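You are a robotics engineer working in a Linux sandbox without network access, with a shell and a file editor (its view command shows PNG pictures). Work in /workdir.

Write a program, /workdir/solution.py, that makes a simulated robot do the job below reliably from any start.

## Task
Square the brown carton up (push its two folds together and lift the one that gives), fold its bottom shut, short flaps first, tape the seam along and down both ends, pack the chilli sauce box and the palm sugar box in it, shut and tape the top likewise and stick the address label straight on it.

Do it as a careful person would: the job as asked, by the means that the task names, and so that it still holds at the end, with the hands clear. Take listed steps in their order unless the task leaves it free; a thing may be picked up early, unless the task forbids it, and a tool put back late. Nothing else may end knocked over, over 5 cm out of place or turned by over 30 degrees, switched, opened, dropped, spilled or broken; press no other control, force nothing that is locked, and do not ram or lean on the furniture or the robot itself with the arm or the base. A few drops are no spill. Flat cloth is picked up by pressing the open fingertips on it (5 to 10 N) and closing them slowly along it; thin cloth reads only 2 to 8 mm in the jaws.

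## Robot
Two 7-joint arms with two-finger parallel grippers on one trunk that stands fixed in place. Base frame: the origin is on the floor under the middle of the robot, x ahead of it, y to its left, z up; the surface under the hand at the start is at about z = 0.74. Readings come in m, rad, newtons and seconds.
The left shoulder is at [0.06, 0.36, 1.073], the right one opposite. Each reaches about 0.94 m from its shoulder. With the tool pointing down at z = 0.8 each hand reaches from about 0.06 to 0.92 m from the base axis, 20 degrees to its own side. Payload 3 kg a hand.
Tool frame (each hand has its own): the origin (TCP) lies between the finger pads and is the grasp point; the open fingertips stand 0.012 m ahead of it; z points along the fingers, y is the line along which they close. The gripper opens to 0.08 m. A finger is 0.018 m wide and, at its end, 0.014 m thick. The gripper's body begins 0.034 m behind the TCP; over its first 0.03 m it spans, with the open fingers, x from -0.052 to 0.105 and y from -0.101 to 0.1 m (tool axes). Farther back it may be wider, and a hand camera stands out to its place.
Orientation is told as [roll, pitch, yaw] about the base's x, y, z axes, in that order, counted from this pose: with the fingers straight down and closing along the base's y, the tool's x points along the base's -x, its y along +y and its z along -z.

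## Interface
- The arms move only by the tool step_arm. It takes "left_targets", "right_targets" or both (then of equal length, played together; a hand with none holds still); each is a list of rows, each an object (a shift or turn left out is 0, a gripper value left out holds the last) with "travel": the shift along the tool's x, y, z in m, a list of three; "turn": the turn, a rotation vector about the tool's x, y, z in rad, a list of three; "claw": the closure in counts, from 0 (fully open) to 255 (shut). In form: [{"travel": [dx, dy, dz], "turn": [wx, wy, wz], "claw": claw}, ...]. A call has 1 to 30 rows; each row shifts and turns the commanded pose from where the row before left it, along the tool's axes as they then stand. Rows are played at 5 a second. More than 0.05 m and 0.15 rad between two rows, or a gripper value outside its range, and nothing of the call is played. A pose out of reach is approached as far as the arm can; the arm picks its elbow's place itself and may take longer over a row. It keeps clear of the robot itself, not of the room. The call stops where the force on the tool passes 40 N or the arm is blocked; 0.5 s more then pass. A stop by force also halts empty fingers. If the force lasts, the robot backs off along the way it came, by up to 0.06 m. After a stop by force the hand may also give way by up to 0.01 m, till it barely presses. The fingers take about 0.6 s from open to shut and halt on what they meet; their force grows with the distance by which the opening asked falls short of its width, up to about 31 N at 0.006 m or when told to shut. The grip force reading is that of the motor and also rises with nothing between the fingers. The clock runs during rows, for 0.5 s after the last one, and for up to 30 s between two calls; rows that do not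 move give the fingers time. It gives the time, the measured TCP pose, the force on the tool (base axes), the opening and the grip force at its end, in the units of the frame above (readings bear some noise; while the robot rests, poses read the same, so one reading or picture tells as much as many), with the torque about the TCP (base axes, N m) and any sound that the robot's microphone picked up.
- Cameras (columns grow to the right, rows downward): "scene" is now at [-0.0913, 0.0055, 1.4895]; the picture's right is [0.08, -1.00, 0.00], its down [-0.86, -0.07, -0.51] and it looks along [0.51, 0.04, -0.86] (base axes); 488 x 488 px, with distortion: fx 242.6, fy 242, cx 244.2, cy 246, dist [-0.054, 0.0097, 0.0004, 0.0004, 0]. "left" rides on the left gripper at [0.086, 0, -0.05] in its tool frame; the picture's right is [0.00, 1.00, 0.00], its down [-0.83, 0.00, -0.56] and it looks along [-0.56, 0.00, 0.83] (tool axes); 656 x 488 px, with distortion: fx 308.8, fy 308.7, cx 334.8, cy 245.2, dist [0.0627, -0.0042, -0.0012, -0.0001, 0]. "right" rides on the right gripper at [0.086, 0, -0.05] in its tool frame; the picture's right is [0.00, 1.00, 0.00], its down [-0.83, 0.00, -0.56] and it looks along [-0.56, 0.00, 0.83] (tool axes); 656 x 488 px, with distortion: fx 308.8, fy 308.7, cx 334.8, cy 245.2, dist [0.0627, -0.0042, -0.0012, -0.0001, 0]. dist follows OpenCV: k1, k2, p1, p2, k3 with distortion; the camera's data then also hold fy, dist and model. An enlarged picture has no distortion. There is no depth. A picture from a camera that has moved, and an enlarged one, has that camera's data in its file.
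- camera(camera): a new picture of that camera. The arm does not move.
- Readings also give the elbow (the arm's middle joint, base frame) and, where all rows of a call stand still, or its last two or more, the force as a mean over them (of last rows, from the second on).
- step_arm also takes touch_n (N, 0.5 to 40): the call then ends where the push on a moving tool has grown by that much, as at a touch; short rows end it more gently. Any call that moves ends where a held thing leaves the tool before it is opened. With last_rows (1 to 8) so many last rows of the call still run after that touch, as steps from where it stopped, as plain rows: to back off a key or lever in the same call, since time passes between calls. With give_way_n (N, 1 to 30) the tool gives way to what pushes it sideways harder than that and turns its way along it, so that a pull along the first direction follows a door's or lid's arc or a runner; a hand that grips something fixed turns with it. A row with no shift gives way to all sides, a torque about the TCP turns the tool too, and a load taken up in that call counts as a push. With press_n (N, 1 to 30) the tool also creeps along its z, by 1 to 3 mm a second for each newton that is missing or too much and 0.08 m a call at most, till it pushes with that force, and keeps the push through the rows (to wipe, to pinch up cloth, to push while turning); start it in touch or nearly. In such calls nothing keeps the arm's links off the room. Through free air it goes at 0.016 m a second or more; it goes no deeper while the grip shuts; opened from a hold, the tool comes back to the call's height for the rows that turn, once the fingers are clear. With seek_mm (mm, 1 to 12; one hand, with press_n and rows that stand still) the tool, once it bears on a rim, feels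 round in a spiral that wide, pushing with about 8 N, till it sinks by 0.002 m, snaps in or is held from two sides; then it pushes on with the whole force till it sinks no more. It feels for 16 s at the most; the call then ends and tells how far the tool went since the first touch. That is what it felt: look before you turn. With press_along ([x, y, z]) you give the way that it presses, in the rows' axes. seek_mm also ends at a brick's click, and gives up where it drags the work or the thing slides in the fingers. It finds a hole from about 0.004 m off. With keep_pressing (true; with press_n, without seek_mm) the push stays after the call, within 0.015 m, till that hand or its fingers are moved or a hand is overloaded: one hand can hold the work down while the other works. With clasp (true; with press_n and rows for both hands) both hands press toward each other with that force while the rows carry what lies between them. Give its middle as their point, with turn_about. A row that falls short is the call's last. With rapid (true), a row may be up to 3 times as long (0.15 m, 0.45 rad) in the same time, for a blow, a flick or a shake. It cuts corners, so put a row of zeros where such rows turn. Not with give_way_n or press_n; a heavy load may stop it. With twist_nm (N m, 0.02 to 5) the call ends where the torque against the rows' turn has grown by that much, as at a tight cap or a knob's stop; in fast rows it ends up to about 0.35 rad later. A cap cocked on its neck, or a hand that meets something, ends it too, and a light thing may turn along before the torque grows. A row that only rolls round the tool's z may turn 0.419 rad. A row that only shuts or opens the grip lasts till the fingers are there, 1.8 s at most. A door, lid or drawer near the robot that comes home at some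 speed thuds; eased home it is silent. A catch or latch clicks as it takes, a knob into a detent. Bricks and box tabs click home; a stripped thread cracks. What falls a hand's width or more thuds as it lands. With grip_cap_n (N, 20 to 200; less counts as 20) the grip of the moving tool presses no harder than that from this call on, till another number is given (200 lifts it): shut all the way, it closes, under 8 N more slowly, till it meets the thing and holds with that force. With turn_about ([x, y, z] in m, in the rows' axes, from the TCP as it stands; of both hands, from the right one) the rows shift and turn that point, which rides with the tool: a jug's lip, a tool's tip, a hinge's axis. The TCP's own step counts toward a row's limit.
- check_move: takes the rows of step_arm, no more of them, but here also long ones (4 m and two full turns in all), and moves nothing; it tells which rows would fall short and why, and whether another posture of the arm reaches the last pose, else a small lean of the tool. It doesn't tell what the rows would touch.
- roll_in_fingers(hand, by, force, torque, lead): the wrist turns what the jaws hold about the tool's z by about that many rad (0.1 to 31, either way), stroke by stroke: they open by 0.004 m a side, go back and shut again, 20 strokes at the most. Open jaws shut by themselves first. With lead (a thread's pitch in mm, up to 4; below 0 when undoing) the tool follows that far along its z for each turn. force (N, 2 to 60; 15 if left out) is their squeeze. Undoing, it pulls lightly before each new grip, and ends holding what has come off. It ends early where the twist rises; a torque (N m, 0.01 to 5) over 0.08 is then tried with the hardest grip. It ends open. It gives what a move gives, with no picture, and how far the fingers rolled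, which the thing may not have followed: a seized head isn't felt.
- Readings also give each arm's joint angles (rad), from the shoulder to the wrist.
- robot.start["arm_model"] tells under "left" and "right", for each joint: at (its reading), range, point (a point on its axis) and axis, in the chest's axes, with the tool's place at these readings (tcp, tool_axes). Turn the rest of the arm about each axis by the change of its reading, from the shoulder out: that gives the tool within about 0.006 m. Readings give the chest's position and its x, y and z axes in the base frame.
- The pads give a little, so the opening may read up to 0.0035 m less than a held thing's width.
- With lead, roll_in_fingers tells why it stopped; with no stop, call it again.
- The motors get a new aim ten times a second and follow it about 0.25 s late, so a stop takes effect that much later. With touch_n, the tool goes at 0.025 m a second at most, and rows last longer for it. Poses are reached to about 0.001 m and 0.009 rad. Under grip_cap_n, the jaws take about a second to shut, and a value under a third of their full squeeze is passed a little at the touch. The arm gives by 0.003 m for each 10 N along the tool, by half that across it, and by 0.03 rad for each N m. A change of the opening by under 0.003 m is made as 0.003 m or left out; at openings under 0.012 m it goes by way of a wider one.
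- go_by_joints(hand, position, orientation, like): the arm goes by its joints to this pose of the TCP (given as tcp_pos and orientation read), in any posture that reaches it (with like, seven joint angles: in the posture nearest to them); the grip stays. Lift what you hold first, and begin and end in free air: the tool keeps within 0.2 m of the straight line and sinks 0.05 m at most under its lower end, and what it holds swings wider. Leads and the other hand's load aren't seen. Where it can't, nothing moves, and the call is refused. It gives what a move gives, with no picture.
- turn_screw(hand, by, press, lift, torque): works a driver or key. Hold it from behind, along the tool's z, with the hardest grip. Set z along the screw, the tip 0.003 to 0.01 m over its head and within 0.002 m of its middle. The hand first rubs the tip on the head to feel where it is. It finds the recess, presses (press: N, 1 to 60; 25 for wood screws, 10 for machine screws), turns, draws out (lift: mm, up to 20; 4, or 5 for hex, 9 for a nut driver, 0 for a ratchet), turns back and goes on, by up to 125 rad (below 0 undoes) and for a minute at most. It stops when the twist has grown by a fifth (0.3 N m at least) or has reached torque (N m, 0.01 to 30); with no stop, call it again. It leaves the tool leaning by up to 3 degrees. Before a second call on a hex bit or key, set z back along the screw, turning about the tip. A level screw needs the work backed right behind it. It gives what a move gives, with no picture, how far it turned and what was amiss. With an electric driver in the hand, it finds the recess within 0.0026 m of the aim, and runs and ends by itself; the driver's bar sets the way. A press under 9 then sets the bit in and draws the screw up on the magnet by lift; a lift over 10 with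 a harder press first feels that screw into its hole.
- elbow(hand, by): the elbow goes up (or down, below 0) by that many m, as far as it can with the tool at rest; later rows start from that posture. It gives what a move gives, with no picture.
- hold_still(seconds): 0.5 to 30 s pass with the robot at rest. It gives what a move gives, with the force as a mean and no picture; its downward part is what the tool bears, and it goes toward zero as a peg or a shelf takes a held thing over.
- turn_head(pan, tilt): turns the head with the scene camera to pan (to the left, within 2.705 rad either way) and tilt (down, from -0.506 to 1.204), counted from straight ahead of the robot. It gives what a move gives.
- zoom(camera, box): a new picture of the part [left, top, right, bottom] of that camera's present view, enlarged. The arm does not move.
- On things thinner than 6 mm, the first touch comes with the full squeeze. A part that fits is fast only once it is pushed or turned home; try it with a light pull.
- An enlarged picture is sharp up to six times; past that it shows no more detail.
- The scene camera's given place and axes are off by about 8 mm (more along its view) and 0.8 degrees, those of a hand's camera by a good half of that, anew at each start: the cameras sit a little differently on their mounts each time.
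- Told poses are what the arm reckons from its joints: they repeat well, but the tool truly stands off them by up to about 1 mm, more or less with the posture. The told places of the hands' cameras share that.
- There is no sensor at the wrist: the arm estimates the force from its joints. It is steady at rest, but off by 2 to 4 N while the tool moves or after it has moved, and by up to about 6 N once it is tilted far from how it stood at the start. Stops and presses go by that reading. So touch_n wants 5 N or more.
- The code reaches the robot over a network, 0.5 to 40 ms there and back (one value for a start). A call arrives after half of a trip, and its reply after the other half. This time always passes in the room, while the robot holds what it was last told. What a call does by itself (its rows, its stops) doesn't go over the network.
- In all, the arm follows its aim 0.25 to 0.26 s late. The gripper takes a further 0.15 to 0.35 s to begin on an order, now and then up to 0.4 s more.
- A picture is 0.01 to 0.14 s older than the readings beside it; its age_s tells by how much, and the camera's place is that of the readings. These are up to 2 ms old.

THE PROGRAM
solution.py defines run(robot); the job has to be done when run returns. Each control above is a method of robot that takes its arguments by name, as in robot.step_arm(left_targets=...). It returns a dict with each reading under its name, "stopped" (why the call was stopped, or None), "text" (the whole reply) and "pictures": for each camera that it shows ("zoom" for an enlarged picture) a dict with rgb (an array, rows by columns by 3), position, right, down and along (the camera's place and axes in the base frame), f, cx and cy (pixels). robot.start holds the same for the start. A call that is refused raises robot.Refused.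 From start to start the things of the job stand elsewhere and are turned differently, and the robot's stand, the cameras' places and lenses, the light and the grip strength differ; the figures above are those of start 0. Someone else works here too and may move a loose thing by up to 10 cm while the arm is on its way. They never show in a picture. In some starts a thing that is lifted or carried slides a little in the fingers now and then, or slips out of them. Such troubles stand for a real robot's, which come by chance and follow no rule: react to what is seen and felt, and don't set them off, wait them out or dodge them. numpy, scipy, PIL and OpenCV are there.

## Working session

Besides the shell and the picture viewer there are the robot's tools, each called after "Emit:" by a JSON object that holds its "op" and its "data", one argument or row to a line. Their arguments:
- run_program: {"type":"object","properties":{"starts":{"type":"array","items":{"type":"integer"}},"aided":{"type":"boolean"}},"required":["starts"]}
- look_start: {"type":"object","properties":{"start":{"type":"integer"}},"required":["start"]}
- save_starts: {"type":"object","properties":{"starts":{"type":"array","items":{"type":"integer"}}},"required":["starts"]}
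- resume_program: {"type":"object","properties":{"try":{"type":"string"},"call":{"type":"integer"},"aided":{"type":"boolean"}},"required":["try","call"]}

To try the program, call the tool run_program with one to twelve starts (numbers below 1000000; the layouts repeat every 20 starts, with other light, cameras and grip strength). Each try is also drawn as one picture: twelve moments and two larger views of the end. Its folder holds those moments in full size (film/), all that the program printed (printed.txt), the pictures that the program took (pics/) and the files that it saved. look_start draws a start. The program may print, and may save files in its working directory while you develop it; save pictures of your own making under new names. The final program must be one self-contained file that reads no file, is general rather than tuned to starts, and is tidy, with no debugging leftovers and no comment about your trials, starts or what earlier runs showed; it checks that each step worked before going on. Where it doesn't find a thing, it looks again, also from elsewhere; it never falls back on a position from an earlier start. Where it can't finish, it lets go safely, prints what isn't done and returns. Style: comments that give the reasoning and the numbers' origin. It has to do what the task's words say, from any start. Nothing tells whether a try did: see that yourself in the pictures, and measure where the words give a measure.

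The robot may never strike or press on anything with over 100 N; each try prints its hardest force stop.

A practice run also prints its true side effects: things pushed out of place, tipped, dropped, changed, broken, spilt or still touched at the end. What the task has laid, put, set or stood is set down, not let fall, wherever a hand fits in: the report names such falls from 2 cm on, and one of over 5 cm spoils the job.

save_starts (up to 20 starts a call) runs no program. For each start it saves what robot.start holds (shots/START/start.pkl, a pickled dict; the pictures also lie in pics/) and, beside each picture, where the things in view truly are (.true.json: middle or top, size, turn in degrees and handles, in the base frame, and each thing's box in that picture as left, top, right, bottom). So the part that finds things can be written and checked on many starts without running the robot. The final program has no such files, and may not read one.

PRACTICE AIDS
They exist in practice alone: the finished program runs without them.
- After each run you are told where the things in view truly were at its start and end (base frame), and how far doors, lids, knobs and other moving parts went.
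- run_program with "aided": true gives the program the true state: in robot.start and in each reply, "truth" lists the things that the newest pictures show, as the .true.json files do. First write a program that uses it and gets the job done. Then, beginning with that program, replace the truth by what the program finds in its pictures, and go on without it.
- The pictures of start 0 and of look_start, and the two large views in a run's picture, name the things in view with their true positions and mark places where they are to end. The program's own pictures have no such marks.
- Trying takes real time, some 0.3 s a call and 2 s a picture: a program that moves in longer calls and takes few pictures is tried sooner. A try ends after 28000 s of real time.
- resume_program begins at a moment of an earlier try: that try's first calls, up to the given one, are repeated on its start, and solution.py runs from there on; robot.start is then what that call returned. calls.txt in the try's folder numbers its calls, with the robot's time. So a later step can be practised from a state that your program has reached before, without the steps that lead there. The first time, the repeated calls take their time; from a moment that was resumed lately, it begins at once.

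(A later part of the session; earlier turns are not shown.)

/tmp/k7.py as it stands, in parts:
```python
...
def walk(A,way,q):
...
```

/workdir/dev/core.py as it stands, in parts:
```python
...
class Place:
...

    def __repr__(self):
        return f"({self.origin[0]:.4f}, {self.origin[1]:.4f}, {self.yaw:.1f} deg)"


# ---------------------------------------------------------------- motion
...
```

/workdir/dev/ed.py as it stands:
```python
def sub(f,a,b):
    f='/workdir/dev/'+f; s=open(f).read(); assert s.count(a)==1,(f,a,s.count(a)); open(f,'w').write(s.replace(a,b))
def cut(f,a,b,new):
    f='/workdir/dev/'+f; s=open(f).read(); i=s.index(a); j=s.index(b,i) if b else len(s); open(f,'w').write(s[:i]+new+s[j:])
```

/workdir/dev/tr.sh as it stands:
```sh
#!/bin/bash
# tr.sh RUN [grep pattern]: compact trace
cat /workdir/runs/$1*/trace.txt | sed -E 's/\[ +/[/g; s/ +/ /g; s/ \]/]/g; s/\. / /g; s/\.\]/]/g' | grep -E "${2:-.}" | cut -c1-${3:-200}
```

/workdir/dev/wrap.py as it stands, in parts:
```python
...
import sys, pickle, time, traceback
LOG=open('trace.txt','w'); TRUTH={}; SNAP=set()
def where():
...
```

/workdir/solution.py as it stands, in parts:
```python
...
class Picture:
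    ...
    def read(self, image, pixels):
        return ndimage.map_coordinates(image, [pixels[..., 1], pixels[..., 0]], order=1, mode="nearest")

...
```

Emit:
{"op": "resume_program", "data": {
  "try": "113_start706",
  "call": 264,
  "aided": true
}}

```text
start 706: the program ran to its end; ended at 525 s after 43 calls; force stops 1, the hardest at 40 N; side effects: kit carton back bottom is still touched; picture: runs/121_start706/film.png
truly, at the start (base frame, m): brown carton middle [0.711, -0.214, 0.742], turned -113.0 degrees; chilli sauce box middle [0.718, -0.005, 0.775], turned -163.0 degrees; brown carton inside top [0.67, -0.197, 0.828], turned -113.0 degrees; palm sugar box middle [0.581, 0.215, 0.765], turned 112.0 degrees; address label middle [0.756, 0.176, 0.815], turned -122.0 degrees; brown carton back bottom flap middle [0.558, -0.333, 0.752], turned to 0.0 degrees (shut 90.0, open 0.0); brown carton back wall middle [0.644, -0.37, 0.752], turned to 178.0 degrees (shut 90.0, open 0.0); brown carton back top flap middle [0.73, -0.407, 0.752], turned to 0.0 degrees (shut 90.0, open 0.0); brown carton front bottom flap middle [0.625, -0.177, 0.742], turned to 0.0 degrees (shut 90.0, open 0.0); label feeder middle [0.778, 0.162, 0.777], turned -122.0 degrees; brown carton left bottom flap middle [0.642, -0.146, 0.749], turned to 0.0 degrees (shut 90.0, open 0.0); brown carton left wall middle [0.725, -0.182, 0.749], turned to 2.0 degrees (shut 90.0, open 0.0); brown carton front top flap middle [0.797, -0.251, 0.742], turned to 0.0 degrees (shut 90.0, open 0.0); brown carton left top flap middle [0.808, -0.218, 0.749], turned to 0.0 degrees (shut 90.0, open 0.0); red tape gun middle [0.755, -0.577, 0.769], turned 11.0 degrees
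truly, at the end (base frame, m): brown carton middle [0.694, -0.057, 0.876], turned 110.0 degrees; chilli sauce box middle [0.823, 0.303, 0.775], turned -180.0 degrees; brown carton inside top [0.612, -0.087, 0.921], turned 110.0 degrees; palm sugar box middle [0.629, 0.287, 0.765], turned 150.0 degrees; address label middle [0.756, 0.176, 0.815], turned -122.0 degrees; brown carton right bottom flap middle [0.583, -0.011, 0.923], turned to 89.7 degrees (shut 90.0, open 0.0); brown carton right wall middle [0.569, 0.03, 0.876], turned to 88.1 degrees (shut 90.0, open 0.0); brown carton back bottom flap middle [0.569, -0.097, 0.927], turned to 89.7 degrees (shut 90.0, open 0.0); brown carton front bottom flap middle [0.653, -0.072, 0.927], turned to 89.7 degrees (shut 90.0, open 0.0); brown carton back wall middle [0.529, -0.112, 0.876], turned to 91.9 degrees (shut 90.0, open 0.0); brown carton right top flap middle [0.569, 0.03, 0.787], turned to 1.0 degrees (shut 90.0, open 0.0); brown carton left bottom flap middle [0.639, -0.158, 0.923], turned to 89.7 degrees (shut 90.0, open 0.0); brown carton back top flap middle [0.529, -0.112, 0.783], turned to 0.2 degrees (shut 90.0, open 0.0); brown carton front top flap middle [0.693, -0.057, 0.783], turned to 1.1 degrees (shut 90.0, open 0.0); brown carton left wall middle [0.653, -0.199, 0.876], turned to 88.1 degrees (shut 90.0, open 0.0); brown carton left top flap middle [0.653, -0.198, 0.787], turned to 0.3 degrees (shut 90.0, open 0.0)
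truly, parts that move: brown carton back bottom flap turns from 90 (shut) to 0 (open) degrees: 0 at the start, -86.7 to 90.1 on the way, 89.7 at the end; brown carton back wall turns from 90 (shut) to 0 (open) degrees: 178 at the start, 45 to 178 on the way, 91.9 at the end; brown carton back top flap turns from 90 (shut) to 0 (open) degrees: 0 at the start, -0.7 to 1.8 on the way, 0.2 at the end; brown carton front bottom flap turns from 90 (shut) to 0 (open) degrees: 0 at the start, -2.1 to 90 on the way, 89.7 at the end; brown carton left bottom flap turns from 90 (shut) to 0 (open) degrees: 0 at the start, 0 to 89.8 on the way, 89.7 at the end; brown carton left wall turns from 90 (shut) to 0 (open) degrees: 2 at the start, 2 to 135 on the way, 88.1 at the end; brown carton front top flap turns from 90 (shut) to 0 (open) degrees: 0 at the start, -0.8 to 2.2 on the way, 1.1 at the end; brown carton left top flap turns from 90 (shut) to 0 (open) degrees: 0 at the start, 0 to 0.3 on the way, 0.3 at the end
SPY 177  __init__:669 None ['stops so far: 1, the hardest at 40 N']
(0.7624, -0.5752, 9.9 deg) (0.7590, -0.5770, 10.4 deg)
done t=522 calls 219 real 125
```

```bash
cd /workdir && R=$(ls -d runs/* | tail -1); dev/tr.sh $(basename $R) "#|gun:" 140 | head -40
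```

```text
179 458 step tidy_gun:1622 r[0.45 -0.52 1.139] F[0 0 -0] w0.0795 q[-0.3 -0.4 -0.1 2.3 -0 1.2 -0.4] 
# find gun (0.7979, -0.4395, 125.9 deg) 0.43
# approach gun (0.7985, -0.4381, 126.0 deg) err 1.3 -1.5 1.0 0.91
192 478 step right_gun move_gun:1206 r[0.782 -0.414 0.877] F[-1 -2 1] w0.0795 q[-0.3 0.8 0.3 1.4 -0.2 1 -2.2] 
193 480 step right_gun move_gun:1208 r[0.782 -0.414 0.833] F[-0 -1 2] w0.0795 q[-0.3 0.9 0.2 1.4 -0.2 0.9 -2.1] 
194 482 step right_gun move_gun:1208 r[0.782 -0.414 0.833] F[-1 -0 2] w0.0541 q[-0.3 0.9 0.2 1.4 -0.2 0.9 -2.1] 
195 488 step right_gun move_gun:1214 r[0.714 -0.501 0.845] F[-2 -2 -4] w0.0541 q[-0.1 0.7 -0.2 1.7 0.1 0.8 -0] 
196 489 step right_gun move_gun:1215 r[0.715 -0.502 0.833] F[-1 -0 -2] w0.0541 q[-0.1 0.7 -0.2 1.7 0.1 0.7 -0] 
197 492 step right_gun tilt_gun:1222 r[0.693 -0.58 0.82] F[-1 -0 -5] w0.0538 q[-0.7 0.9 0.2 1.5 0.7 1.2 -0.7] 
198 493 step right_gun tilt_gun:1224 r[0.693 -0.58 0.82] F[-1 -1 -2] w0.0799 q[-0.7 0.9 0.2 1.5 0.7 1.2 -0.7] 
199 495 step right_gun tilt_gun:1225 r[0.682 -0.624 0.858] F[-1 1 -1] w0.0799 q[-0.7 0.9 0.2 1.4 0.7 1.3 -0.7] 
200 496 step tidy_gun:1622 r[0.682 -0.624 0.858] F[-1 1 -1] w0.0799 q[-0.7 0.9 0.2 1.4 0.7 1.3 -0.7] 
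# find gun (0.6618, -0.5751, -32.6 deg) 0.31
# approach gun (0.6608, -0.5734, -32.2 deg) 0.89
208 508 step right_gun move_gun:1206 r[0.606 -0.557 0.819] F[-1 -1 1] w0.0518 q[-0.3 0.5 -0.1 2.1 0.1 0.5 0.2] 
209 511 step right_gun move_gun:1208 r[0.605 -0.557 0.774] F[-0 -1 2] w0.0518 q[-0.3 0.6 -0.1 2.1 0.1 0.5 0.2] 
210 512 step right_gun move_gun:1208 r[0.605 -0.557 0.774] F[-1 -1 3] w0.0218 q[-0.3 0.6 -0 2.1 0.1 0.5 0.2] 
211 515 step right_gun move_gun:1214 r[0.709 -0.601 0.786] F[-1 -0 -3] w0.0218 q[-0.4 0.8 0.1 1.6 -0.1 0.7 -0.5] 
212 516 step right_gun move_gun:1215 r[0.708 -0.602 0.774] F[0 1 -2] w0.0218 q[-0.4 0.8 0.1 1.6 -0.1 0.7 -0.5] 
213 518 step tidy_gun:1622 r[0.709 -0.601 0.774] F[0 0 1] w0.0799 q[-0.4 0.9 0.1 1.6 -0.1 0.7 -0.5] 
# find gun (0.7624, -0.5752, 9.9 deg) 0.80
# locate shut carton (0.6141, -0.0842, 20.7 deg) err 2.5 -0.6 0.7 skew 2.5 0.81
# STEP 3 tape its bottom call 219
```

```bash
cd /workdir/dev && cat all.sh; ./all.sh && python3 - <<'EOF'
import ast,re,builtins
src=open('/workdir/solution.py').read(); t=ast.parse(src)
defs=set(); 
for n in ast.walk(t):
    if isinstance(n,(ast.FunctionDef,ast.ClassDef)): defs.add(n.name)
    if isinstance(n,ast.Name) and isinstance(n.ctx,ast.Store): defs.add(n.id)
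    if isinstance(n,ast.arg): defs.add(n.arg)
    if isinstance(n,ast.alias): defs.add(n.asname or n.name)
    if isinstance(n,ast.ExceptHandler) and n.name: defs.add(n.name)
    if isinstance(n,ast.Attribute) and isinstance(n.ctx,ast.Store): defs.add(n.attr)
used={n.id for n in ast.walk(t) if isinstance(n,ast.Name) and isinstance(n.ctx,ast.Load)}
attrs={n.attr for n in ast.walk(t) if isinstance(n,ast.Attribute) and isinstance(n.ctx,ast.Load)}
print('unused',sorted(defs-used-attrs)); print('undefined',sorted(used-defs-set(dir(builtins))))
print(max(map(len,src.splitlines())), sum(len(l)>130 for l in src.splitlines()), re.findall(r'truth|open\(|pickle|print\(',src))
EOF
cat carton.py flaps.py
```

```text
#!/bin/bash
cd /workdir/dev; ./mk.sh core.py sight.py shapes.py plan.py eyes.py carton.py flaps.py gun.py boxes.py label.py job.py "$@"
1699 /workdir/solution.py
unused ['_', '__call__', '__repr__', 'run', 'score']
undefined []
151 21 ['print(', 'print(', 'print(', 'print(', 'print(', 'print(', 'print(', 'print(', 'print(', 'print(', 'print(', 'print(', 'print(', 'print(', 'print(', 'print(']
# ---------------------------------------------------------------- carton
# In the carton's place, y runs along the seam to the left and x away from the robot.
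HALF_LONG, HALF_WIDE = 0.122, 0.087  # to the middle of the board, which is 4 mm thick
BOARD = 0.002                        # half that thickness
WALL, FLAP = 0.101, 0.086
RIM_BOTTOM_UP = TABLE + FLAP + WALL  # height of the long flaps' creases; the short flaps' lie a board lower
RIM_UPRIGHT = TABLE + BOARD + WALL
# Postures for level hands at the carton's ends that keep the elbows up and leave the wrists room to roll.
LEVEL_POSTURE = {"left": (-0.4, 0.85, 0.95, 2.4, 2.0, 0.95, -1.7), "right": (-0.5, 0.8, 0.2, 1.85, 1.0, 1.8, -1.1)}


class Sleeve(Place):
    """The carton's place, with its short walls `skew` degrees out of square: against x, or as it lies against z."""
    SLACK = np.array([0.001, 0.001, 0.3, 0.1])

    def __init__(self, place, skew=0.0, lying=False):
        super().__init__(*place.origin[:2], place.yaw)
        self.skew, self.lying = skew, lying

    def points(self, local):
        lever = local[..., 2:] - TABLE if self.lying else local[..., :1]
        return super().points(local - lever * sin(self.skew) * Y)

    def changed(self, x, y, yaw, skew=0.0):
        return Sleeve(super().changed(x, y, yaw), self.skew + skew, self.lying)


def walls(low, high):
    """The corners of the walls' outer faces; the creases lie on the inner ones, so each edge has a notch."""
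    return np.vstack([block((-HALF_WIDE - BOARD, HALF_WIDE + BOARD), (-0.119, 0.119), (low, high)),
                      block((-0.084, 0.084), (-HALF_LONG - BOARD, HALF_LONG + BOARD), (low + 2 * BOARD, high - 2 * BOARD))])


def foot(rim):
    return TABLE + 2 * BOARD * (rim == RIM_UPRIGHT)


def flap_tips(rim, angles):
    return np.array([(side * (HALF_WIDE + FLAP * sin(angle)), y, rim + FLAP * cos(angle))
                     for side, angle in zip((-1, 1), angles) for y in (-0.1175, 0.1175)])


def shut_shape(rim):
    lids = block((-0.085, 0.085), (-0.1175, 0.1175), (TABLE, rim + BOARD))
    return [(np.vstack([walls(foot(rim), rim - BOARD), lids]), "brown")]


def open_shape(rim, angles=(0, 0)):
    """The walls up to the rim, and the flaps, of which the near and the far one lean out by these angles."""
    flaps = np.vstack([walls(rim - 2 * BOARD, rim + FLAP)[8:], walls(rim - 2 * BOARD, rim)[:8], flap_tips(rim, angles)])
    return [(walls(foot(rim), rim), "brown"), (flaps, None)]


# Let go after squaring, the sleeve springs back by 15 to 20 degrees; the clasp for turning it then sets it square.
LYING = [(np.vstack([block((-0.137, 0.137), (-0.1175, 0.1175), (TABLE, TABLE + 0.171)),
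                     block((-0.133, 0.133), (-0.124, 0.124), (TABLE + 0.006, TABLE + 0.165))]), "brown")]


def slide_flat(arms, way):
    """Press on the flat carton with both hands and slide it through these places; they lean so that a far one can be reached."""
    def hands(place, height):
        return place.way([(np.array([-0.045, 0.105, height]), leaning(unit(Y - X), 20), SHUT),
                          (np.array([0, -0.085, height + 0.0025]), leaning(-Y, 20), SHUT)])

    pressing = 0.761  # the leaning fingertips then lie 3 mm under the upper face, which is higher on the right: 8 N each
    for height, step in ((0.92, 0.045), (pressing + 0.015, 0.045), (pressing, 0.004)):
        arms.move(*hands(way[0], height), step=step)
    arms.move(*map(list, zip(*[hands(place, pressing) for place in way[1:]])), step=0.015)
    arms.move(*hands(way[-1], 0.92))


def fold_hands(hinge, short_up, long_up, squeeze, leans, overlap):
    """Both hands at the two folds of the sleeve, whose lower walls rise from the crease at `hinge`.

    Each fold bears on the inner side of a pair of fingers, `overlap` above their tips.
    """
    long_out, short_out = rot(X, long_up) @ -Z, rot(X, -short_up) @ -Z
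    crease = (TABLE + 2 * BOARD * cos(min(short_up, long_up))) * Z
    folds = (crease + 0.24 * rot(X, long_up) @ Y, crease - 0.17 * rot(X, -short_up) @ Y)
    across = unit(folds[0] - folds[1])
    poses = []
    for side, fold, lean in zip((1, -1), folds, leans):
        R = leaning(side * Y, lean)
        # The creases lie on the board's inner face; the finger meets the outer edge of one of the two walls.
        edge = fold + 2 * BOARD * max(side * long_out, -side * short_out, key=lambda out: out @ R[:, 0])
        p = edge - side * across * squeeze / 2 - R @ (-0.009, 0, TIP - overlap)
        p[2] = max(p[2], TABLE + 0.0025 + TIP * cos(lean) + 0.009 * abs(sin(lean)))
        poses += hinge.way([(p, R, claw(0.06))])
    return poses


# Rise of the short and the long wall (deg), squeeze (m), the hands' leans (deg) and overlap (m).
# Once the left fold is up, the two folds are kept level, so that the push runs square to the fingers.
# The creases spring back, so they are bent on to 132 degrees (they lock at 135) before the long wall is
# laid down.  The left hand leans just enough to clear the wall above it.
SQUARING = (
    (0, 5, 0.014, (-5, -3), 0.007), (0, 15, 0.012, (0, -3), 0.007), (0, 30, 0.010, (0, -3), 0.007),
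    (12, 32, 0.008, (3, 0), 0.008), (25, 33, 0.006, (5, 3), 0.010), (36, 33, 0.004, (7, 5), 0.011),
    (44, 34, 0.004, (9, 5), 0.011), (54, 37, 0.004, (13, 5), 0.011), (64, 40, 0.004, (19, 5), 0.011),
    (75, 43, 0.004, (28, 5), 0.011), (86, 46, 0.003, (38, 5), 0.011), (86, 28, 0.002, (38, 5), 0.009),
    (87, 14, 0.001, (34, 5), 0.007), (88, 5, 0, (30, 5), 0.005))


def squeeze(arms, place):
    """How hard (N) the two hands push toward each other along the place's y."""
    return (arms.force("left") - arms.force("right")) @ place.axes @ Y / 2


def take_folds(arms, hinge):
    """Bring the hands down beside the flat carton and against its two folds; tells whether they found both."""
    wide = fold_hands(hinge, 0, 0, -0.016, (-5, -3), 0.008)
    for height in (0.92, 0.772):
        arms.move(*[(at_height(p, height), R, c) for p, R, c in wide])
    if arms.move(*wide, step=0.004, touch_n=12):
        return False
    with suppress(Blocked):
        arms.move(*fold_hands(hinge, 0, 0, 0.014, (-5, -3), 0.008), step=0.003)
        if squeeze(arms, hinge) > 5:
            return True
    arms.move(*[raised(pose, 0.003) for pose in wide], step=0.01)
    return False


def open_sleeve(arms, hinge):
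    """Push the folds together and lift the left one; ends with the sleeve lying on its long wall."""
    left, right = zip(*[fold_hands(hinge, *shape) for shape in SQUARING])
    arms.bend(0.006, left=left, right=right)
    along = hinge.axes @ Y
    arms.move([arms.shifted("left", 0.02 * along), arms.shifted("left", 0.03 * along + 0.08 * Z)],
              [arms.shifted("right", -0.03 * along), arms.shifted("right", -0.08 * along)], step=0.02)


def clasp_hands(place, point, roll, lean, gap):
    """Both hands with their spread fingertips on the end walls at `point` = (x, z).

    At roll 0 the cameras point down, at 90 toward the robot, at 180 up; `lean` swings the wrists
    toward the cameras' side, about the line through the fingertips.
    """
    poses = []
    for side in (1, -1):
        R = rot(Y, roll) @ leaning(side * Y, 90 + lean)
        reach = TIP * cos(lean) + 0.009 * abs(sin(lean))
        tip = np.array([point[0], side * (HALF_LONG + BOARD + gap + reach - TIP * cos(lean)), point[1]])
        poses += place.way([(tip - TIP * R[:, 2], R, claw(0.045))])
    return poses


def level_hands(arms, carton):
    for hand, pose in zip(HANDS, clasp_hands(carton, (0, 1.05), 90, 0, 0.08)):
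        arms.swing(hand, pose, LEVEL_POSTURE[hand])


def tip_over(arms, start, end, outline, point, lean=0):
    """Clasp the carton by its end walls at `point`, turn its near side up and set it down at `end`.

    `outline` is (half depth, height) of the carton as it stands; the wrists end `lean` degrees over level.
    """
    corners = np.array([(x - point[0], 0, z - point[1]) for x in (-outline[0], outline[0])
                        for z in (TABLE, TABLE + outline[1])])
    # 4 mm too close make 10 N.  A leaning sleeve takes twice that to come square, and only once it is off the table.
    for gap, lift, step in ((0.05, 0.05, 0.045), (0.03, 0, 0.02), (0.006, 0, 0.008), (-0.001, 0, 0.0015), (-0.004, 0.012, 0.0012)):
        arms.move(*clasp_hands(start, (point[0], point[1] + lift), 90, 0, gap), step=step)
    if squeeze(arms, start) < 4:
        raise Trouble("the carton is not between the hands")
    last_x = -(rot(Y, 90) @ corners.mean(0))[0]
    way = []
    for share in np.linspace(0, 1, 13):
        height = TABLE - min((corners @ rot(Y, 90 * share).T)[:, 2])
        x = point[0] + share * (last_x - point[0])
        way.append(clasp_hands(start.toward(end, share), (x, height + 0.015), 90 + 90 * share, share * lean, -0.004))
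    arms.move(*map(list, zip(*way)), step=0.015)
    arms.move(*clasp_hands(end, (last_x, height - 0.001), 180, lean, -0.004), step=0.003)
    if squeeze(arms, end) < 4:
        raise Slipped("the carton slipped from between the hands")
    arms.move(*clasp_hands(end, (last_x, height), 180, lean, 0.03), step=0.005)


def stand_bottom_up(arms, carton, work):
    """Stand the lying sleeve on its far flaps; held high up, so that the hands' bodies clear the table."""
    carton = carton.moved(0, -0.1 * sin(carton.skew))  # where it will be once the hands have pushed it square
    level_hands(arms, carton)
    tip_over(arms, carton, work, (WALL / 2 + FLAP, 2 * (HALF_WIDE + BOARD)), (0, 0.875))


def stand_upright(arms, carton, work):
    """Two quarter turns, each with the fingers on the end walls themselves, clear of the loose flaps."""
    depth, height = HALF_WIDE + BOARD, RIM_BOTTOM_UP + 2 * BOARD - TABLE
    level_hands(arms, carton)
    tip_over(arms, carton, work, (depth, height), (-0.05, 0.877))
    arms.move(*clasp_hands(work, (0.0155, 0.87), 135, 0, 0.05))
    tip_over(arms, work, work, (height / 2, 2 * depth), (0.0155, 0.87), lean=20)


def side_hands(place, half, top, gap):
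    """Both hands pointing down, their open fingers flat on the two walls that lie `half` from the middle."""
    return place.way([(np.array([0, side * (half + gap), top - 0.025]) - R @ (-0.009, 0, TIP), R, OPEN)
                      for side in (1, -1) for R in [leaning(side * Y, 15)]])


def swivel(arms, start, end, half, top):
    """Take the shut carton between both hands and slide it from `start` to `end`."""
    now = np.degrees(np.arctan2(*(arms.aim["left"][0] - arms.aim["right"][0])[:2]))
    if abs(now + start.yaw) > 35:
        over = [side_hands(start.turned(-share * (now + start.yaw)), 0.15, top + 0.1, 0) for share in (2 / 3, 1 / 3)]
        arms.move(*map(list, zip(*over)))
    arms.move(*[[raised(pose, 0.1, OPEN), pose] for pose in side_hands(start, half, top, 0.015)])
    arms.move(*side_hands(start, half, top, -0.002), step=0.004)
    way = [side_hands(start.toward(end, share), half, top, -0.002) for share in np.linspace(0, 1, 10)[1:]]
    arms.move(*map(list, zip(*way)), step=0.02)
    clear = side_hands(end, half, top, 0.015)
    arms.move(*clear, step=0.005)
    arms.move(*[raised(pose, 0.1) for pose in clear])


def turn_round(arms, carton, work, top):
    """Swap the carton's ends in three turns, as the arms would cross beyond about 60 degrees."""
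    swivel(arms, carton, work.turned(45), HALF_LONG + BOARD, top)
    swivel(arms, work.turned(-45), work.turned(45), HALF_WIDE + BOARD, top)
    swivel(arms, work.turned(-45), work, HALF_LONG + BOARD, top)
# ---------------------------------------------------------------- flaps
# For the short flaps, the left elbow goes in and the right one out, which keeps the two wrists apart over the carton.
FOLD_POSTURE = {"left": (-0.9, -0.8, 1.7, 2.4, 2.0, 0.9, -1.8), "right": (-0.7, 0.9, 1.3, 2.1, -1.1, 1.1, -2.2)}
# At the near flap, the left elbow goes forward; else hand and forearm would be in line, where the wrist locks.
NEAR_FLAP_POSTURE = (-0.5, 0.8, 1.4, 2.3, -1.4, 0.7, 1.0)


def on_flap(crease, inward, angle, reach, R, span=(-0.014, 0.014), face=1):
    """The pose in which a fingertip bears on a flap that stands `angle` inward of upright.

    The tip lies `reach` from the crease, on the flap's outer face (1) or its inner one (-1);
    `span` is where the tip is along the tool's y (shut fingers, if left out).
    """
    corners = np.array([(x, y, TIP) for x in (-0.009, 0.009) for y in span]) @ R.T
    along = cos(angle) * Z + sin(angle) * inward
    normal = face * (sin(angle) * Z - cos(angle) * inward)
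    sideways = np.cross(along, normal)
    tip = corners.mean(0)
    return (crease + (reach - tip @ along) * along - (tip @ sideways) * sideways
            + (BOARD - (corners @ normal).min()) * normal, R)


def spread(arms, carton, rim, both):
    """Bend the far long flap outward, and with `both` the near one too; they spring back halfway.

    The empty carton weighs 1 N, so the pushes must cancel, or else the left hand holds the near flap.
    The hands lean apart diagonally, which keeps the left wrist from the right forearm; the right one
    comes upright as it goes out, to stay within its reach.
    """
    near, far = [], []
    for angle, reach, lean in ((16, 0.072, 20), (0, 0.07, 20), (-20, 0.068, 16), (-40, 0.066, 11), (-65, 0.064, 5), (-90, 0.062, 0)):
        for way, side, R in ((near, -1, leaning(rot(Z, -60) @ -X, 28)), (far, 1, leaning(rot(Z, -45) @ X, lean))):
            way.append((*on_flap(np.array([side * HALF_WIDE, 0, rim]), -side * X, angle, reach, R, face=-1), SHUT))
    if not both:
        near = [(np.array([-HALF_WIDE, 0.085, rim + FLAP - 0.011]), leaning(Y, 30), claw(0.04))] * len(far)
    ways = carton.way(near), carton.way(far)
    if both:
        arms.swing("left", raised(ways[0][0], 0.15), NEAR_FLAP_POSTURE)
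    arms.move(*[[raised(way[0], 0.07, way[0][2]), way[0]] for way in ways])
    if not both:
        arms.grip("left", SHUT)
    arms.move(*[[pose[:2] for pose in way[1:]] for way in ways], step=0.01)
    arms.move(*[[way[-2][:2], way[-3][:2]] for way in ways], step=0.025)
    if not both:
        arms.grip("left", claw(0.04))
    arms.move(*[raised(way[-3], 0.08) for way in ways], step=0.025)


def bear_down(arms, free, push):
    """Sink the left hand on shut long flaps till it reads `push` N more than `free`; a mm makes about 3 N."""
    for _ in range(7):
        if arms.force("left")[2] - free > push:
            return
        arms.shift("left", -0.001 * Z)
    raise Blocked("the flaps are not under the left hand")


def fold_short_flaps(arms, carton, rim):
    """They go in together, so that the pushes cancel; the right hand's open fingers end on both and hold the carton down."""
    low = rim - 2 * BOARD
    left = [on_flap(np.array([0.012, HALF_LONG, low]), -Y, angle, reach, leaning(Y, 60))
            for angle, reach in ((-14, 0.062), (0, 0.055), (15, 0.047), (35, 0.04), (55, 0.032), (75, 0.028), (88, 0.028), (90, 0.028), (90, 0.028))]
    # The right hand stands 40 mm beyond the seam with its camera over the spread flap, to leave room for the near flap.
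    right = [on_flap(np.array([0.04, -HALF_LONG, low]), Y, angle, reach, down(180), span=(0.040, 0.054))
             for angle, reach in ((-14, 0.074), (0, 0.072), (18, 0.071), (33, 0.07), (44, 0.07), (52, 0.07), (60, 0.07), (75, 0.072), (90, 0.075))]
    for hand, way, y in zip(HANDS, (left, right), (0.26, -0.28)):
        arms.swing(hand, (carton(0, y, 1.12), carton.axes @ way[0][1]), FOLD_POSTURE[hand])
    arms.move(carton.way([raised(left[0], 0.06, SHUT), left[0]]), carton.way([raised(right[0], 0.06, OPEN), right[0]]))
    arms.bend(0.005, left=carton.way(left[1:]), right=carton.way(right[1:]))
    arms.shift("left", carton.axes @ (0, 0.06, 0.04))
    arms.withdraw("left")


def fold_near_flap(arms, carton, rim):
    """The left fingertip slides toward the crease as it pushes, which turns the push downward; it stays on the flap."""
    way = [on_flap(np.array([-HALF_WIDE, 0.07, rim]), X, angle, reach, leaning(rot(Z, swing) @ -X, 45))
           for angle, reach, swing in ((-45, 0.073, -65), (-22, 0.072, -65), (0, 0.07, -65), (20, 0.063, -65),
                                       (42, 0.056, -65), (60, 0.05, -65), (75, 0.048, -55), (90, 0.048, -45))]
    way = carton.way(way if rim == RIM_UPRIGHT else way[1:])
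    # It comes from below, since from above it would jam on the edge of a spread flap.
    beside = (way[0][0] + carton.axes @ (-0.038, 0.015, -0.012), way[0][1])
    arms.swing("left", (at_height(beside[0], rim + 0.18), beside[1]), NEAR_FLAP_POSTURE)
    with suppress(Short):  # close to the robot, the wrist comes to its end here
        arms.go("left", beside, step=0.02)
    free = arms.force("left")[2]
    arms.bend(0.008, left=way[:-2])
    # From 60 degrees on, the flap keeps the short ones down and the push no longer shifts the carton, so the right hand can leave.
    arms.go("right", [arms.shifted("right", 0.09 * Z), *carton.way([(np.array([0.1, -0.08, rim + 0.12]), leaning(-Y, 13), claw(0.06))])])
    arms.bend(0.008, left=way[-2:])
    bear_down(arms, free, 6)


def fold_far_flap(arms, carton, rim):
    """It is drawn in by the farther of two open fingers, and the nearer one lands on the near flap; then the left hand takes over."""
    R = leaning(-Y, 13)
    way = [on_flap(np.array([HALF_WIDE, -0.075, rim]), -X, angle, reach, R, span=(-0.044, -0.030))
           for angle, reach in ((-30, 0.076), (-15, 0.076), (0, 0.075), (20, 0.07), (45, 0.06), (70, 0.053), (90, 0.05))]
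    behind = (np.array([HALF_WIDE + FLAP + 0.005, -0.075, rim + 0.04]) - R @ (0, -0.030, TIP), R)
    arms.go("right", carton.way([raised(behind, 0.06), behind]))
    arms.bend(0.008, right=carton.way(way))
    arms.shift("left", carton.axes @ (-0.02, 0.02, 0.04))
    arms.withdraw("left")  # which unwinds its wrist
    hold_seam(arms, carton, rim, 5)
    arms.shift("right", carton.axes @ (0, -0.03, 0.08))
    arms.withdraw("right")


def hold_seam(arms, carton, rim, push):
    """Press on both long flaps near the left end with `push` N or a little more, a finger on each."""
    pose = on_flap(np.array([0, 0.095, rim]), -X, 90, 0, leaning(Y, 20))
    arms.go("left", carton.way([raised(pose, 0.09, claw(0.06))]))
    free = arms.force("left")[2]
    arms.go("left", carton.way([raised(pose, 0.008)]), step=0.02)
    arms.go("left", carton.way([raised(pose, -0.002)]), step=0.003)
    bear_down(arms, free, push)
```

```bash
cd /workdir/dev && cat boxes.py; head -30 /workdir/solution.py
```

```text
# ---------------------------------------------------------------- boxes
PACKING_DEPTH = 0.004


class Box(Thing):
    """A box that stands as it was put or, after a fall, lies on its side."""

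    def __init__(self, name, size, colour):
        super().__init__(name, [box_shape(size, colour), box_shape((size[0], size[2], size[1]), colour)], range(-90, 90, 5))
        self.colour, self.beside = colour, []

    @property
    def size(self):
        return np.ptp(self.shape[0][0], axis=0)

    def neighbours(self, level=TABLE):
        """The footprints of the things beside it that reach up over this level."""
        return [part for thing in self.beside if thing.place and thing.shape[0][0][:, 2].max() > level for part in thing.footprint()]

    def best_fit(self, picture, shape, place):
        """What lies against the things beside it in the picture, or is hidden by them, does not count."""
        hiding = [(place.local(thing.place.points(thing.shape[0][0])), None) for thing in self.beside if thing.place]
        standing, lying = [(shape, *fit([picture], shape + hiding, place)) for shape in self.shapes]
        return lying if lying[2] > standing[2] + 0.15 else standing


def over_box(box, place, height):
    """The left hand's pose over the box; of the two headings, the one that leaves the wrist room to turn toward the carton."""
    return place(0, 0, TABLE + box.size[2] + height), down(wrap(place.yaw + 30, 180) - 30)


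def drag_box(arms, box, spot):
    """Press two spread fingertips on the box's top and draw it to `spot`."""
    arms.go("left", (*over_box(box, box.place, TIP + 0.008), claw(0.025)), step=0.02)
    with suppress(Blocked):
        # 4 mm too deep make 12 N.
        arms.go("left", [over_box(box, place, TIP - 0.004) for place in (box.place, spot)], step=0.004)
    arms.shift("left", 0.03 * Z)


def held_by_middle(arms, eyes, box, depth):
    """Whether the hand's picture has the box's top both near its end under the camera and well beyond the fingers."""
    picture, (p, R) = eyes.look("left"), arms.pose("left")
    colour = picture.shows(box.colour)
    patches = [p + grid(x + np.arange(0, 0.015, 0.002), np.arange(-0.016, 0.017, 0.002), -depth) @ R.T
               for x in (box.size[0] / 2 - 0.022, -0.05)]
    return all(picture.read(colour, picture.project(points)).mean() > 0.25 for points in patches)


def grip_box(arms, eyes, box, depth):
    """Take the box across its width with the left hand, the TCP `depth` under its top."""
    def look(place):
        arms.go("left", [raised(over_box(box, place, 0), 0.18, OPEN), over_box(box, place, 0.08)])
        return eyes.look("left")

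    level = TABLE + box.size[2] - depth - TIP
    for _ in range(5):
        place = eyes.approach("left", box, look)
        if gap(placed(place, FINGER_ROOM), box.neighbours(level)) < -0.005:
            drag_box(arms, box, choose_free_spot(box, level, eyes.front, eyes.left))
        else:
            arms.go("left", over_box(box, place, 0.025))
            with suppress(Blocked):
                if (not arms.go("left", over_box(box, place, -depth), step=0.005, touch_n=12)
                        and abs(arms.grip("left", SHUT) - box.size[1]) < 0.004 and held_by_middle(arms, eyes, box, depth)):
                    return
            arms.grip("left", OPEN)
        arms.withdraw("left")
        eyes.find(box, ["left"])
    raise Trouble(f"the {box.name} does not come between the fingers")


def check_held(arms, box):
    if arms.width("left") < box.size[1] / 2:
        raise Slipped(f"the {box.name} slipped")


def set_down(arms, box, pose):
    """Lower the held box gently to this pose, or till it stands, and let it go."""
    check_held(arms, box)
    arms.go("left", raised(pose, -0.002), step=0.003, touch_n=8)
    arms.grip("left", claw(box.size[1] + 0.016))


def park_box(arms, eyes, box, spot):
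    depth = min(0.012, box.size[2] - 0.046)  # which keeps the hand's body 5 mm over the feeder's top
    grip_box(arms, eyes, box, depth)
    goal = over_box(box, spot, -depth)
    arms.go("left", [arms.shifted("left", 0.09 * Z), raised(goal, 0.09), raised(goal, 0.035)], step=0.03)  # just over the feeder's top
    set_down(arms, box, goal)


def pack_box(arms, box, carton, side, roll, height):
    """Set the held box along the far (`side` 1) or the near wall (-1), with the TCP going down to `height`.

    The hand's body is wider than the carton, so the box is held by its very top, and the hand is
    rolled by `roll` degrees to lift that side of its body over the spread flap.
    """
    level, rolled = carton.axes @ down(-90), carton.axes @ rot(Y, -side * roll) @ down(-90)
    q = carton(side * 0.028, -0.02, height)
    way = [arms.aim["left"], *[(carton(side * 0.042, -0.02, z), level) for z in (1.02, 0.93)], (at_height(q, 0.88), rolled), (q + 0.025 * Z, rolled)]
    with suppress(Blocked):
        arms.go("left", way[1:], step=0.03)
        check_held(arms, box)
        arms.go("left", (q, rolled), step=0.003, touch_n=10)
    if arms.pose("left")[0][2] > height + 0.02:  # it has come down on something, so it goes back to the table
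        start = over_box(box, box.place, -PACKING_DEPTH)
        arms.go("left", [*way[2::-1], raised(start, 0.035)], step=0.03)
        return set_down(arms, box, start)
    arms.grip("left", claw(box.size[1] + 0.008))
    arms.shift("left", carton.axes @ (-0.005 * side, 0, 0.03), step=0.006)
    arms.go("left", (carton(0, -0.02, 0.92), level))


def packed(arms, eyes, box, carton):
    """Whether the box's colour fills a good part of the size of its top inside the carton, seen from the left hand."""
    p, R = arms.aim["left"]
    arms.go("left", [(at_height(p, 1.02), R), (carton(0, -0.02, 1.02), carton.axes @ down(-90), OPEN)])
    picture = eyes.look("left")
    inside = carton.points(grid(np.arange(-0.08, 0.08, CELL), np.arange(-0.115, 0.115, CELL), TABLE + 0.006 + box.size[2]))
    return picture.read(picture.shows(box.colour), picture.project(inside)).sum() * CELL ** 2 > 0.3 * box.size[0] * box.size[1]
from contextlib import suppress

import cv2
import numpy as np
from scipy import ndimage, optimize
from scipy.spatial.transform import Rotation

X, Y, Z = np.eye(3)
HANDS = ("left", "right")
TABLE = 0.74
TIP = 0.012  # the fingertips stand this far ahead of the TCP
OPEN, SHUT = 0, 255


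class Trouble(Exception):
    """A step did not come out as it should."""


class Blocked(Trouble):
    """A hand did not get where it was to go."""


class Short(Blocked):
    """A pose is out of the arm's reach."""


class Declined(Blocked):
    """The robot refused a call, or broke it off."""
```

```bash
cd /workdir/dev && cat mk.sh; wc -l core.py sight.py shapes.py plan.py eyes.py carton.py flaps.py gun.py boxes.py label.py job.py; cat sight.py
```

```text
#!/bin/bash
# mk.sh files... -> solution.py
cd /workdir/dev; for f in "$@"; do cat $f; echo; echo; done > /workdir/solution.py; python3 -m py_compile /workdir/solution.py && wc -l /workdir/solution.py
  268 core.py
  231 sight.py
   42 shapes.py
   86 plan.py
  141 eyes.py
  219 carton.py
  115 flaps.py
  179 gun.py
  121 boxes.py
   57 label.py
  218 job.py
 1677 total
# ---------------------------------------------------------------- pictures
# Hue is the angle of (log R/G, log G/B) against the grey table, in degrees.
HUES = {"red": (-45, 28), "plain red": (-45, 28), "brown": (33, 68), "lit brown": (33, 68), "yellow": (66, 120), "warm": (-45, 68)}
CELL = 0.004


class Picture:
    """A camera's picture; `mount` is the shift (m) and turn (rad) of the true camera against the told one."""

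    def __init__(self, data, mount):
        self.mount = mount
        self.position = np.array(data["position"])
        self.axes = np.column_stack([data[axis] for axis in ("right", "down", "along")])
        self.focal = np.array([data["f"], data.get("fy", data["f"])])
        self.middle = np.array([data["cx"], data["cy"]])
        self.lens = data.get("dist", np.zeros(4))[:4]
        self.size = np.array(data["rgb"].shape[1::-1])
        rgb = cv2.GaussianBlur(data["rgb"].astype(np.float32), (0, 0), 0.7) + 4
        self.chroma = -np.diff(np.log(rgb), axis=2)
        self.warmth = (rgb[..., 0] - rgb[..., 2]) / (rgb[..., 0] + rgb[..., 2])
        self.light = rgb.mean(2)
        self.glare = np.clip((self.light - 170) / 50, 0, 1)
        self.burnt = rgb[..., 0] > 250  # in full sun the red channel is cut off, which turns brown toward yellow
        # Colours are told against the table, which fills the plainer half of the space before the robot.
        pixels = self.project(grid(np.arange(0.4, 0.85, 0.01), np.arange(-0.75, 0.35, 0.01), TABLE))
        pixels = pixels[self.holds(pixels)].astype(int)
        chroma, light = self.chroma[pixels[:, 1], pixels[:, 0]], self.light[pixels[:, 1], pixels[:, 0]]
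        plain = np.argsort(chroma.sum(1))[:len(pixels) // 2]
        self.grey, self.table_light = (np.median(chroma[plain], 0), np.median(light[plain])) if len(plain) else (0, 128)
        self.grey_warmth = np.tanh(np.sum(self.grey) / 2)

    def project(self, points):
        p = ((points - self.position) @ self.axes - self.mount[:3]) @ Rotation.from_rotvec(self.mount[3:]).as_matrix()
        depth = np.maximum(p[..., 2], 0.01)
        x, y = p[..., 0] / depth, p[..., 1] / depth
        k1, k2, p1, p2 = self.lens
        r2 = np.minimum(x * x + y * y, 4)
        bulge = 1 + k1 * r2 + k2 * r2 * r2
        return self.middle + self.focal * np.stack([x * bulge + 2 * p1 * x * y + p2 * (r2 + 2 * x * x),
                                                    y * bulge + 2 * p2 * x * y + p1 * (r2 + 2 * y * y)], -1)

    def scale(self, points):
        """Pixels per metre at these points."""
        return self.focal[0] / np.maximum((points - self.position) @ self.axes[:, 2], 0.01)

    def holds(self, pixels):
        return np.all((pixels >= 1) & (pixels < self.size - 2), -1)

    def read(self, image, pixels):
        return ndimage.map_coordinates(image, [pixels[..., 1], pixels[..., 0]], order=1, mode="nearest")

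    def shows(self, colour):
        """Where the picture has this colour, from 0 to 1; glare on the glossy things leaves only a tint."""
        a, b = np.moveaxis(self.chroma - self.grey, 2, 0)
        if colour == "white":
            return np.clip(0.5 + np.log(self.light / self.table_light) / 2, 0, 1) * np.clip(2 - np.hypot(a, b) / 0.2, 0, 1)
        hue, (low, high) = np.degrees(np.arctan2(b, a)), HUES[colour]
        depth = np.hypot(a, b) * (1 if "brown" in colour else 1 + 2 * self.glare)
        return np.clip((depth - 0.14) / 0.12, 0, 1) * ((hue > low) & (hue < high + 25 * self.burnt * ("brown" in colour)))

    def profiles(self, colour, lines):
        """Along lines of pixels that run out of a thing: a measure that falls by about 1 at its edge."""
        light, warmth = self.read(self.light, lines), self.read(self.warmth, lines) - self.grey_warmth
        if colour == "white":
            return 2 * light / light.max(1, keepdims=True)
        if colour == "lit brown":  # only the upper face counts, not the shaded board below it
            return 4 * warmth * light / light.max(1, keepdims=True)
        if colour == "brown":
            return 4 * warmth
        redness = 1.5 * self.read((self.chroma - self.grey) @ (1, -1), lines)  # tells red from wood
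        if colour == "plain red":
            return np.maximum(redness, 0)
        # The boxes' white print and stripes belong to them too.
        return np.clip(np.maximum(redness if colour == "red" else 3 * warmth, 2.5 * np.log(light / light[:, -1:]) - 0.2), 0, 1)


def grid(xs, ys, z):
    return np.stack(np.broadcast_arrays(xs[:, None], ys[None, :], z), -1)


def block(xs, ys, zs):
    return np.array([(x, y, z) for x in xs for y in ys for z in zs])


def disc(x, y, radius, zs):
    return np.array([(x + radius * cos(a), y + radius * sin(a), z) for a in range(0, 360, 15) for z in zs])


def hull(points):
    """Indices of the convex outline of points in a plane, counter-clockwise."""
    return cv2.convexHull(np.float32(points), returnPoints=False)[:, 0]


def depth_in(polygon, points):
    """How far the points lie inside a convex, counter-clockwise polygon (below 0: outside)."""
    sides = np.roll(polygon, -1, 0) - polygon
    inward = np.column_stack([-sides[:, 1], sides[:, 0]]) / np.linalg.norm(sides, axis=1)[:, None]
    return (points @ inward.T - (polygon * inward).sum(1)).min(-1)


def around(place, reach):
    return [(middle - reach, middle + reach) for middle in place.origin[:2]]


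# A shape is a list of convex parts (corners, colour) in its own place; a part without a colour only hides others.

def search(picture, shape, xs, ys, yaws):
    """Up to four places, the best first, where the shape's colours stand out from what is round them."""
    reach = int(max(np.abs(corners[:, :2]).max() for corners, _ in shape) * 1.42 / CELL) + 5
    xs, ys = (np.arange(low - reach * CELL, high + reach * CELL, CELL) for low, high in (xs, ys))
    solids = []
    for corners, colour in shape:
        if colour:
            # A cell is filled if the colour shows at both the part's foot and its top above that cell.
            image = picture.shows(colour)
            levels = [picture.project(grid(xs, ys, z)) for z in (corners[:, 2].min(), corners[:, 2].max())]
            solid = np.min([picture.read(image, px) * picture.holds(px) for px in levels], 0)
            solids.append((corners[hull(corners[:, :2])], np.float32(solid)))
    cells = grid(*[np.arange(-reach, reach + 1) * CELL] * 2, 0)
    scores = np.zeros((len(yaws), len(xs) - 2 * reach, len(ys) - 2 * reach))
    for score, yaw in zip(scores, yaws):
        for foot, solid in solids:
            depth = depth_in(foot[:, :2], (cells @ rot(Z, yaw))[..., :2])
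            inside, ring = depth > 0.001, (depth < -0.004) & (depth > -0.016)
            score += cv2.matchTemplate(solid, np.float32(inside / inside.sum() - ring / ring.sum()), cv2.TM_CCORR) / len(solids)
    best = scores.max(0)
    peaks = np.argwhere((best == ndimage.maximum_filter(best, 35)) & (best > 0.15))
    return [Place(xs[i + reach], ys[j + reach], yaws[scores[:, i, j].argmax()])
            for i, j in sorted(peaks, key=lambda peak: -best[tuple(peak)])[:4]]


def outline(picture, shape, place):
    """Points 4 mm apart on the shape's outline in the picture, their outward normals there and their colours."""
    rings = []
    for corners, _ in shape:
        pixels = picture.project(place.points(corners))
        order = hull(pixels)
        rings.append((corners[order], pixels[order]))
    points, normals, colours = [], [], []
    for (corners, pixels), (_, colour) in zip(rings, shape):
        for a, b, side in zip(corners, np.roll(corners, -1, 0), np.roll(pixels, -1, 0) - pixels) if colour else ():
            count = round(np.linalg.norm(b - a) / CELL)
            if count < 2 or not side.any():
                continue
            along, normal = a + (b - a) * (np.arange(count)[:, None] + 0.5) / count, unit([side[1], -side[0]])
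            seen, out = picture.project(place.points(along)), picture.scale(place.points(along))[:, None] * normal
            free = picture.holds(seen)
            for other in (ring for _, ring in rings if ring is not pixels):
                free &= (depth_in(other, seen + 0.0005 * out) < 0) & (depth_in(other, seen + 0.008 * out) < 0)
            points += list(along[free])
            normals += [normal] * free.sum()
            colours += [colour] * free.sum()
    return np.reshape(points, (-1, 3)), np.reshape(normals, (-1, 2)), np.array(colours)


class Edges:
    """Where the picture has the steepest edge within `reach` (m) of each point of a shape's outline."""

    def __init__(self, picture, shape, place, reach):
        points, normals, colours = outline(picture, shape, place)
        self.picture, self.count = picture, len(points)
        pixels, scale = picture.project(place.points(points)), picture.scale(place.points(points))
        steps = np.linspace(-1.25, 1.25, 41) * np.maximum(reach * scale, 3)[:, None]
        lines = pixels[:, None] + steps[..., None] * normals[:, None]
        profile = np.zeros(steps.shape)
        for colour in set(colours):
            profile[colours == colour] = picture.profiles(colour, lines[colours == colour])
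        fall = -ndimage.gaussian_filter1d(profile, 1.5, axis=1, order=1, mode="nearest")
        rows, peak = np.arange(len(points)), 4 + fall[:, 4:-4].argmax(1)
        before, top, after = (fall[rows, peak + i] for i in (-1, 0, 1))
        offset = steps[rows, peak] + (steps[:, 1] - steps[:, 0]) * (after - before) / np.maximum(2 * (2 * top - before - after), 1e-6)
        contrast = profile[rows, np.maximum(peak - 8, 0)] - profile[rows, np.minimum(peak + 8, 40)]
        found = (contrast > 0.2) & (top >= before) & (top >= after)
        self.points, self.normals, self.scale = points[found], normals[found], scale[found]
        self.pixels = (pixels + offset[:, None] * normals)[found]

    def misses(self, place):
        """How far (m) the outline at this place lies from the edges found."""
        return ((self.picture.project(place.points(self.points)) - self.pixels) * self.normals).sum(1) / self.scale

    def hits(self, place):
        return np.sum(np.abs(self.misses(place)) < 0.0025)


def fit(pictures, shape, place, reaches=(0.012, 0.006, 0.004)):
    """Move the shape onto its edges in the pictures; also gives the share of the outline that then lies on one."""
    for reach in reaches:
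        edges = [Edges(picture, shape, place, reach) for picture in pictures]

        def misses(change):
            # The weak pull toward the start settles what the edges leave open.
            return np.concatenate([e.misses(place.changed(*change * place.SLACK)) for e in edges] + [3e-5 * change])

        place = place.changed(*optimize.least_squares(misses, 0 * place.SLACK, loss="cauchy", f_scale=reach / 4).x * place.SLACK)
    return place, sum(e.hits(place) for e in edges) / max(sum(e.count for e in edges), 20)


def best_of(picture, shape, guesses, **how):
    return max((fit([picture], shape, guess, **how) for guess in guesses), key=lambda result: result[1])


def adjust(views, shape, place):
    """Find the cameras' mounts, and with them the shape's true place, from views (camera, picture, place seen)."""
    cameras = {camera: picture.mount for camera, picture, _ in views}
    # The stated errors of the mounts (8 mm and 0.8 degrees; hands: 0.6 of that) weigh against edges good to 3 mm,
    # since the points along one edge err together.
    spread = np.concatenate([np.repeat((0.008, 0.014), 3) * (1 if camera == "scene" else 0.6) for camera in cameras])
    edges = [Edges(picture, shape, seen, 0.01) for _, picture, seen in views]
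    values = np.concatenate([[*place.origin[:2], place.yaw], *cameras.values()])

    def misses(values):
        for mount, part in zip(cameras.values(), values[3:].reshape(-1, 6)):
            mount[:] = part
        return np.concatenate([e.misses(Place(*values[:3])) for e in edges] + [0.003 * values[3:] / spread])

    for reach in (0.01, 0.005, 0.004):
        values = optimize.least_squares(misses, values, loss="soft_l1", f_scale=reach / 4, x_scale="jac").x
        misses(values)
        edges = [Edges(picture, shape, Place(*values[:3]), max(reach / 2, 0.004)) for _, picture, _ in views]
    return Place(*values[:3]), min(e.hits(Place(*values[:3])) / max(e.count, 20) for e in edges)


def table_edges(picture):
    """x of the table's front edge, where it gets darker, and y of its left one, where the grey gives way to wood."""
    xs, ys = np.arange(0.15, 0.65, 0.002), np.arange(-0.45, 0.2, 0.005)
    light = np.log(np.median(picture.read(picture.light, picture.project(grid(xs, ys, TABLE))), 1))
    # Before the top's edge come 15 mm of its shaded side, then the darker floor.
    front = xs[20 + np.argmax(2 * light[22:] - light[18:-4] - light[:-22] - np.abs(light[22:] - np.log(picture.table_light)))]
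    xs, ys = front + np.arange(0.03, 0.35, 0.005), np.arange(0, 0.75, 0.002)
    warm = picture.read(picture.warmth, picture.project(grid(xs, ys, TABLE))) > picture.grey_warmth + 0.1
    return front, ys[np.cumsum(warm.mean(0) - 0.6).argmin()] - 0.01
```

```bash
cd /workdir/dev && python3 - <<'EOF'
from ed import *
sub('core.py','''
    def __repr__(self):
        return f"({self.origin[0]:.4f}, {self.origin[1]:.4f}, {self.yaw:.1f} deg)"
''','')
sub('core.py','from contextlib import suppress\n','''"""Set up a flat carton, pack two boxes in it, tape it shut and label it.

Every thing is found by fitting the outline of its shape to the cameras' pictures, and each step is
checked the same way, or by force, grip width or sound.  The carton is first slid to a work place that
both arms reach well.  It is squared there, stood on its top flaps while the bottom is shut and taped,
and then turned upright.  Lengths are in m, angles in degrees, forces in N.
"""
from contextlib import suppress
''')
sub('wrap.py',"LOG=open(","Place.__repr__=lambda s:'(%.4f, %.4f, %.1f deg)'%(*s.origin[:2],s.yaw)\nLOG=open(")
EOF
./all.sh; cp ../solution.py old/final_a.py
```

```text
1703 /workdir/solution.py
```

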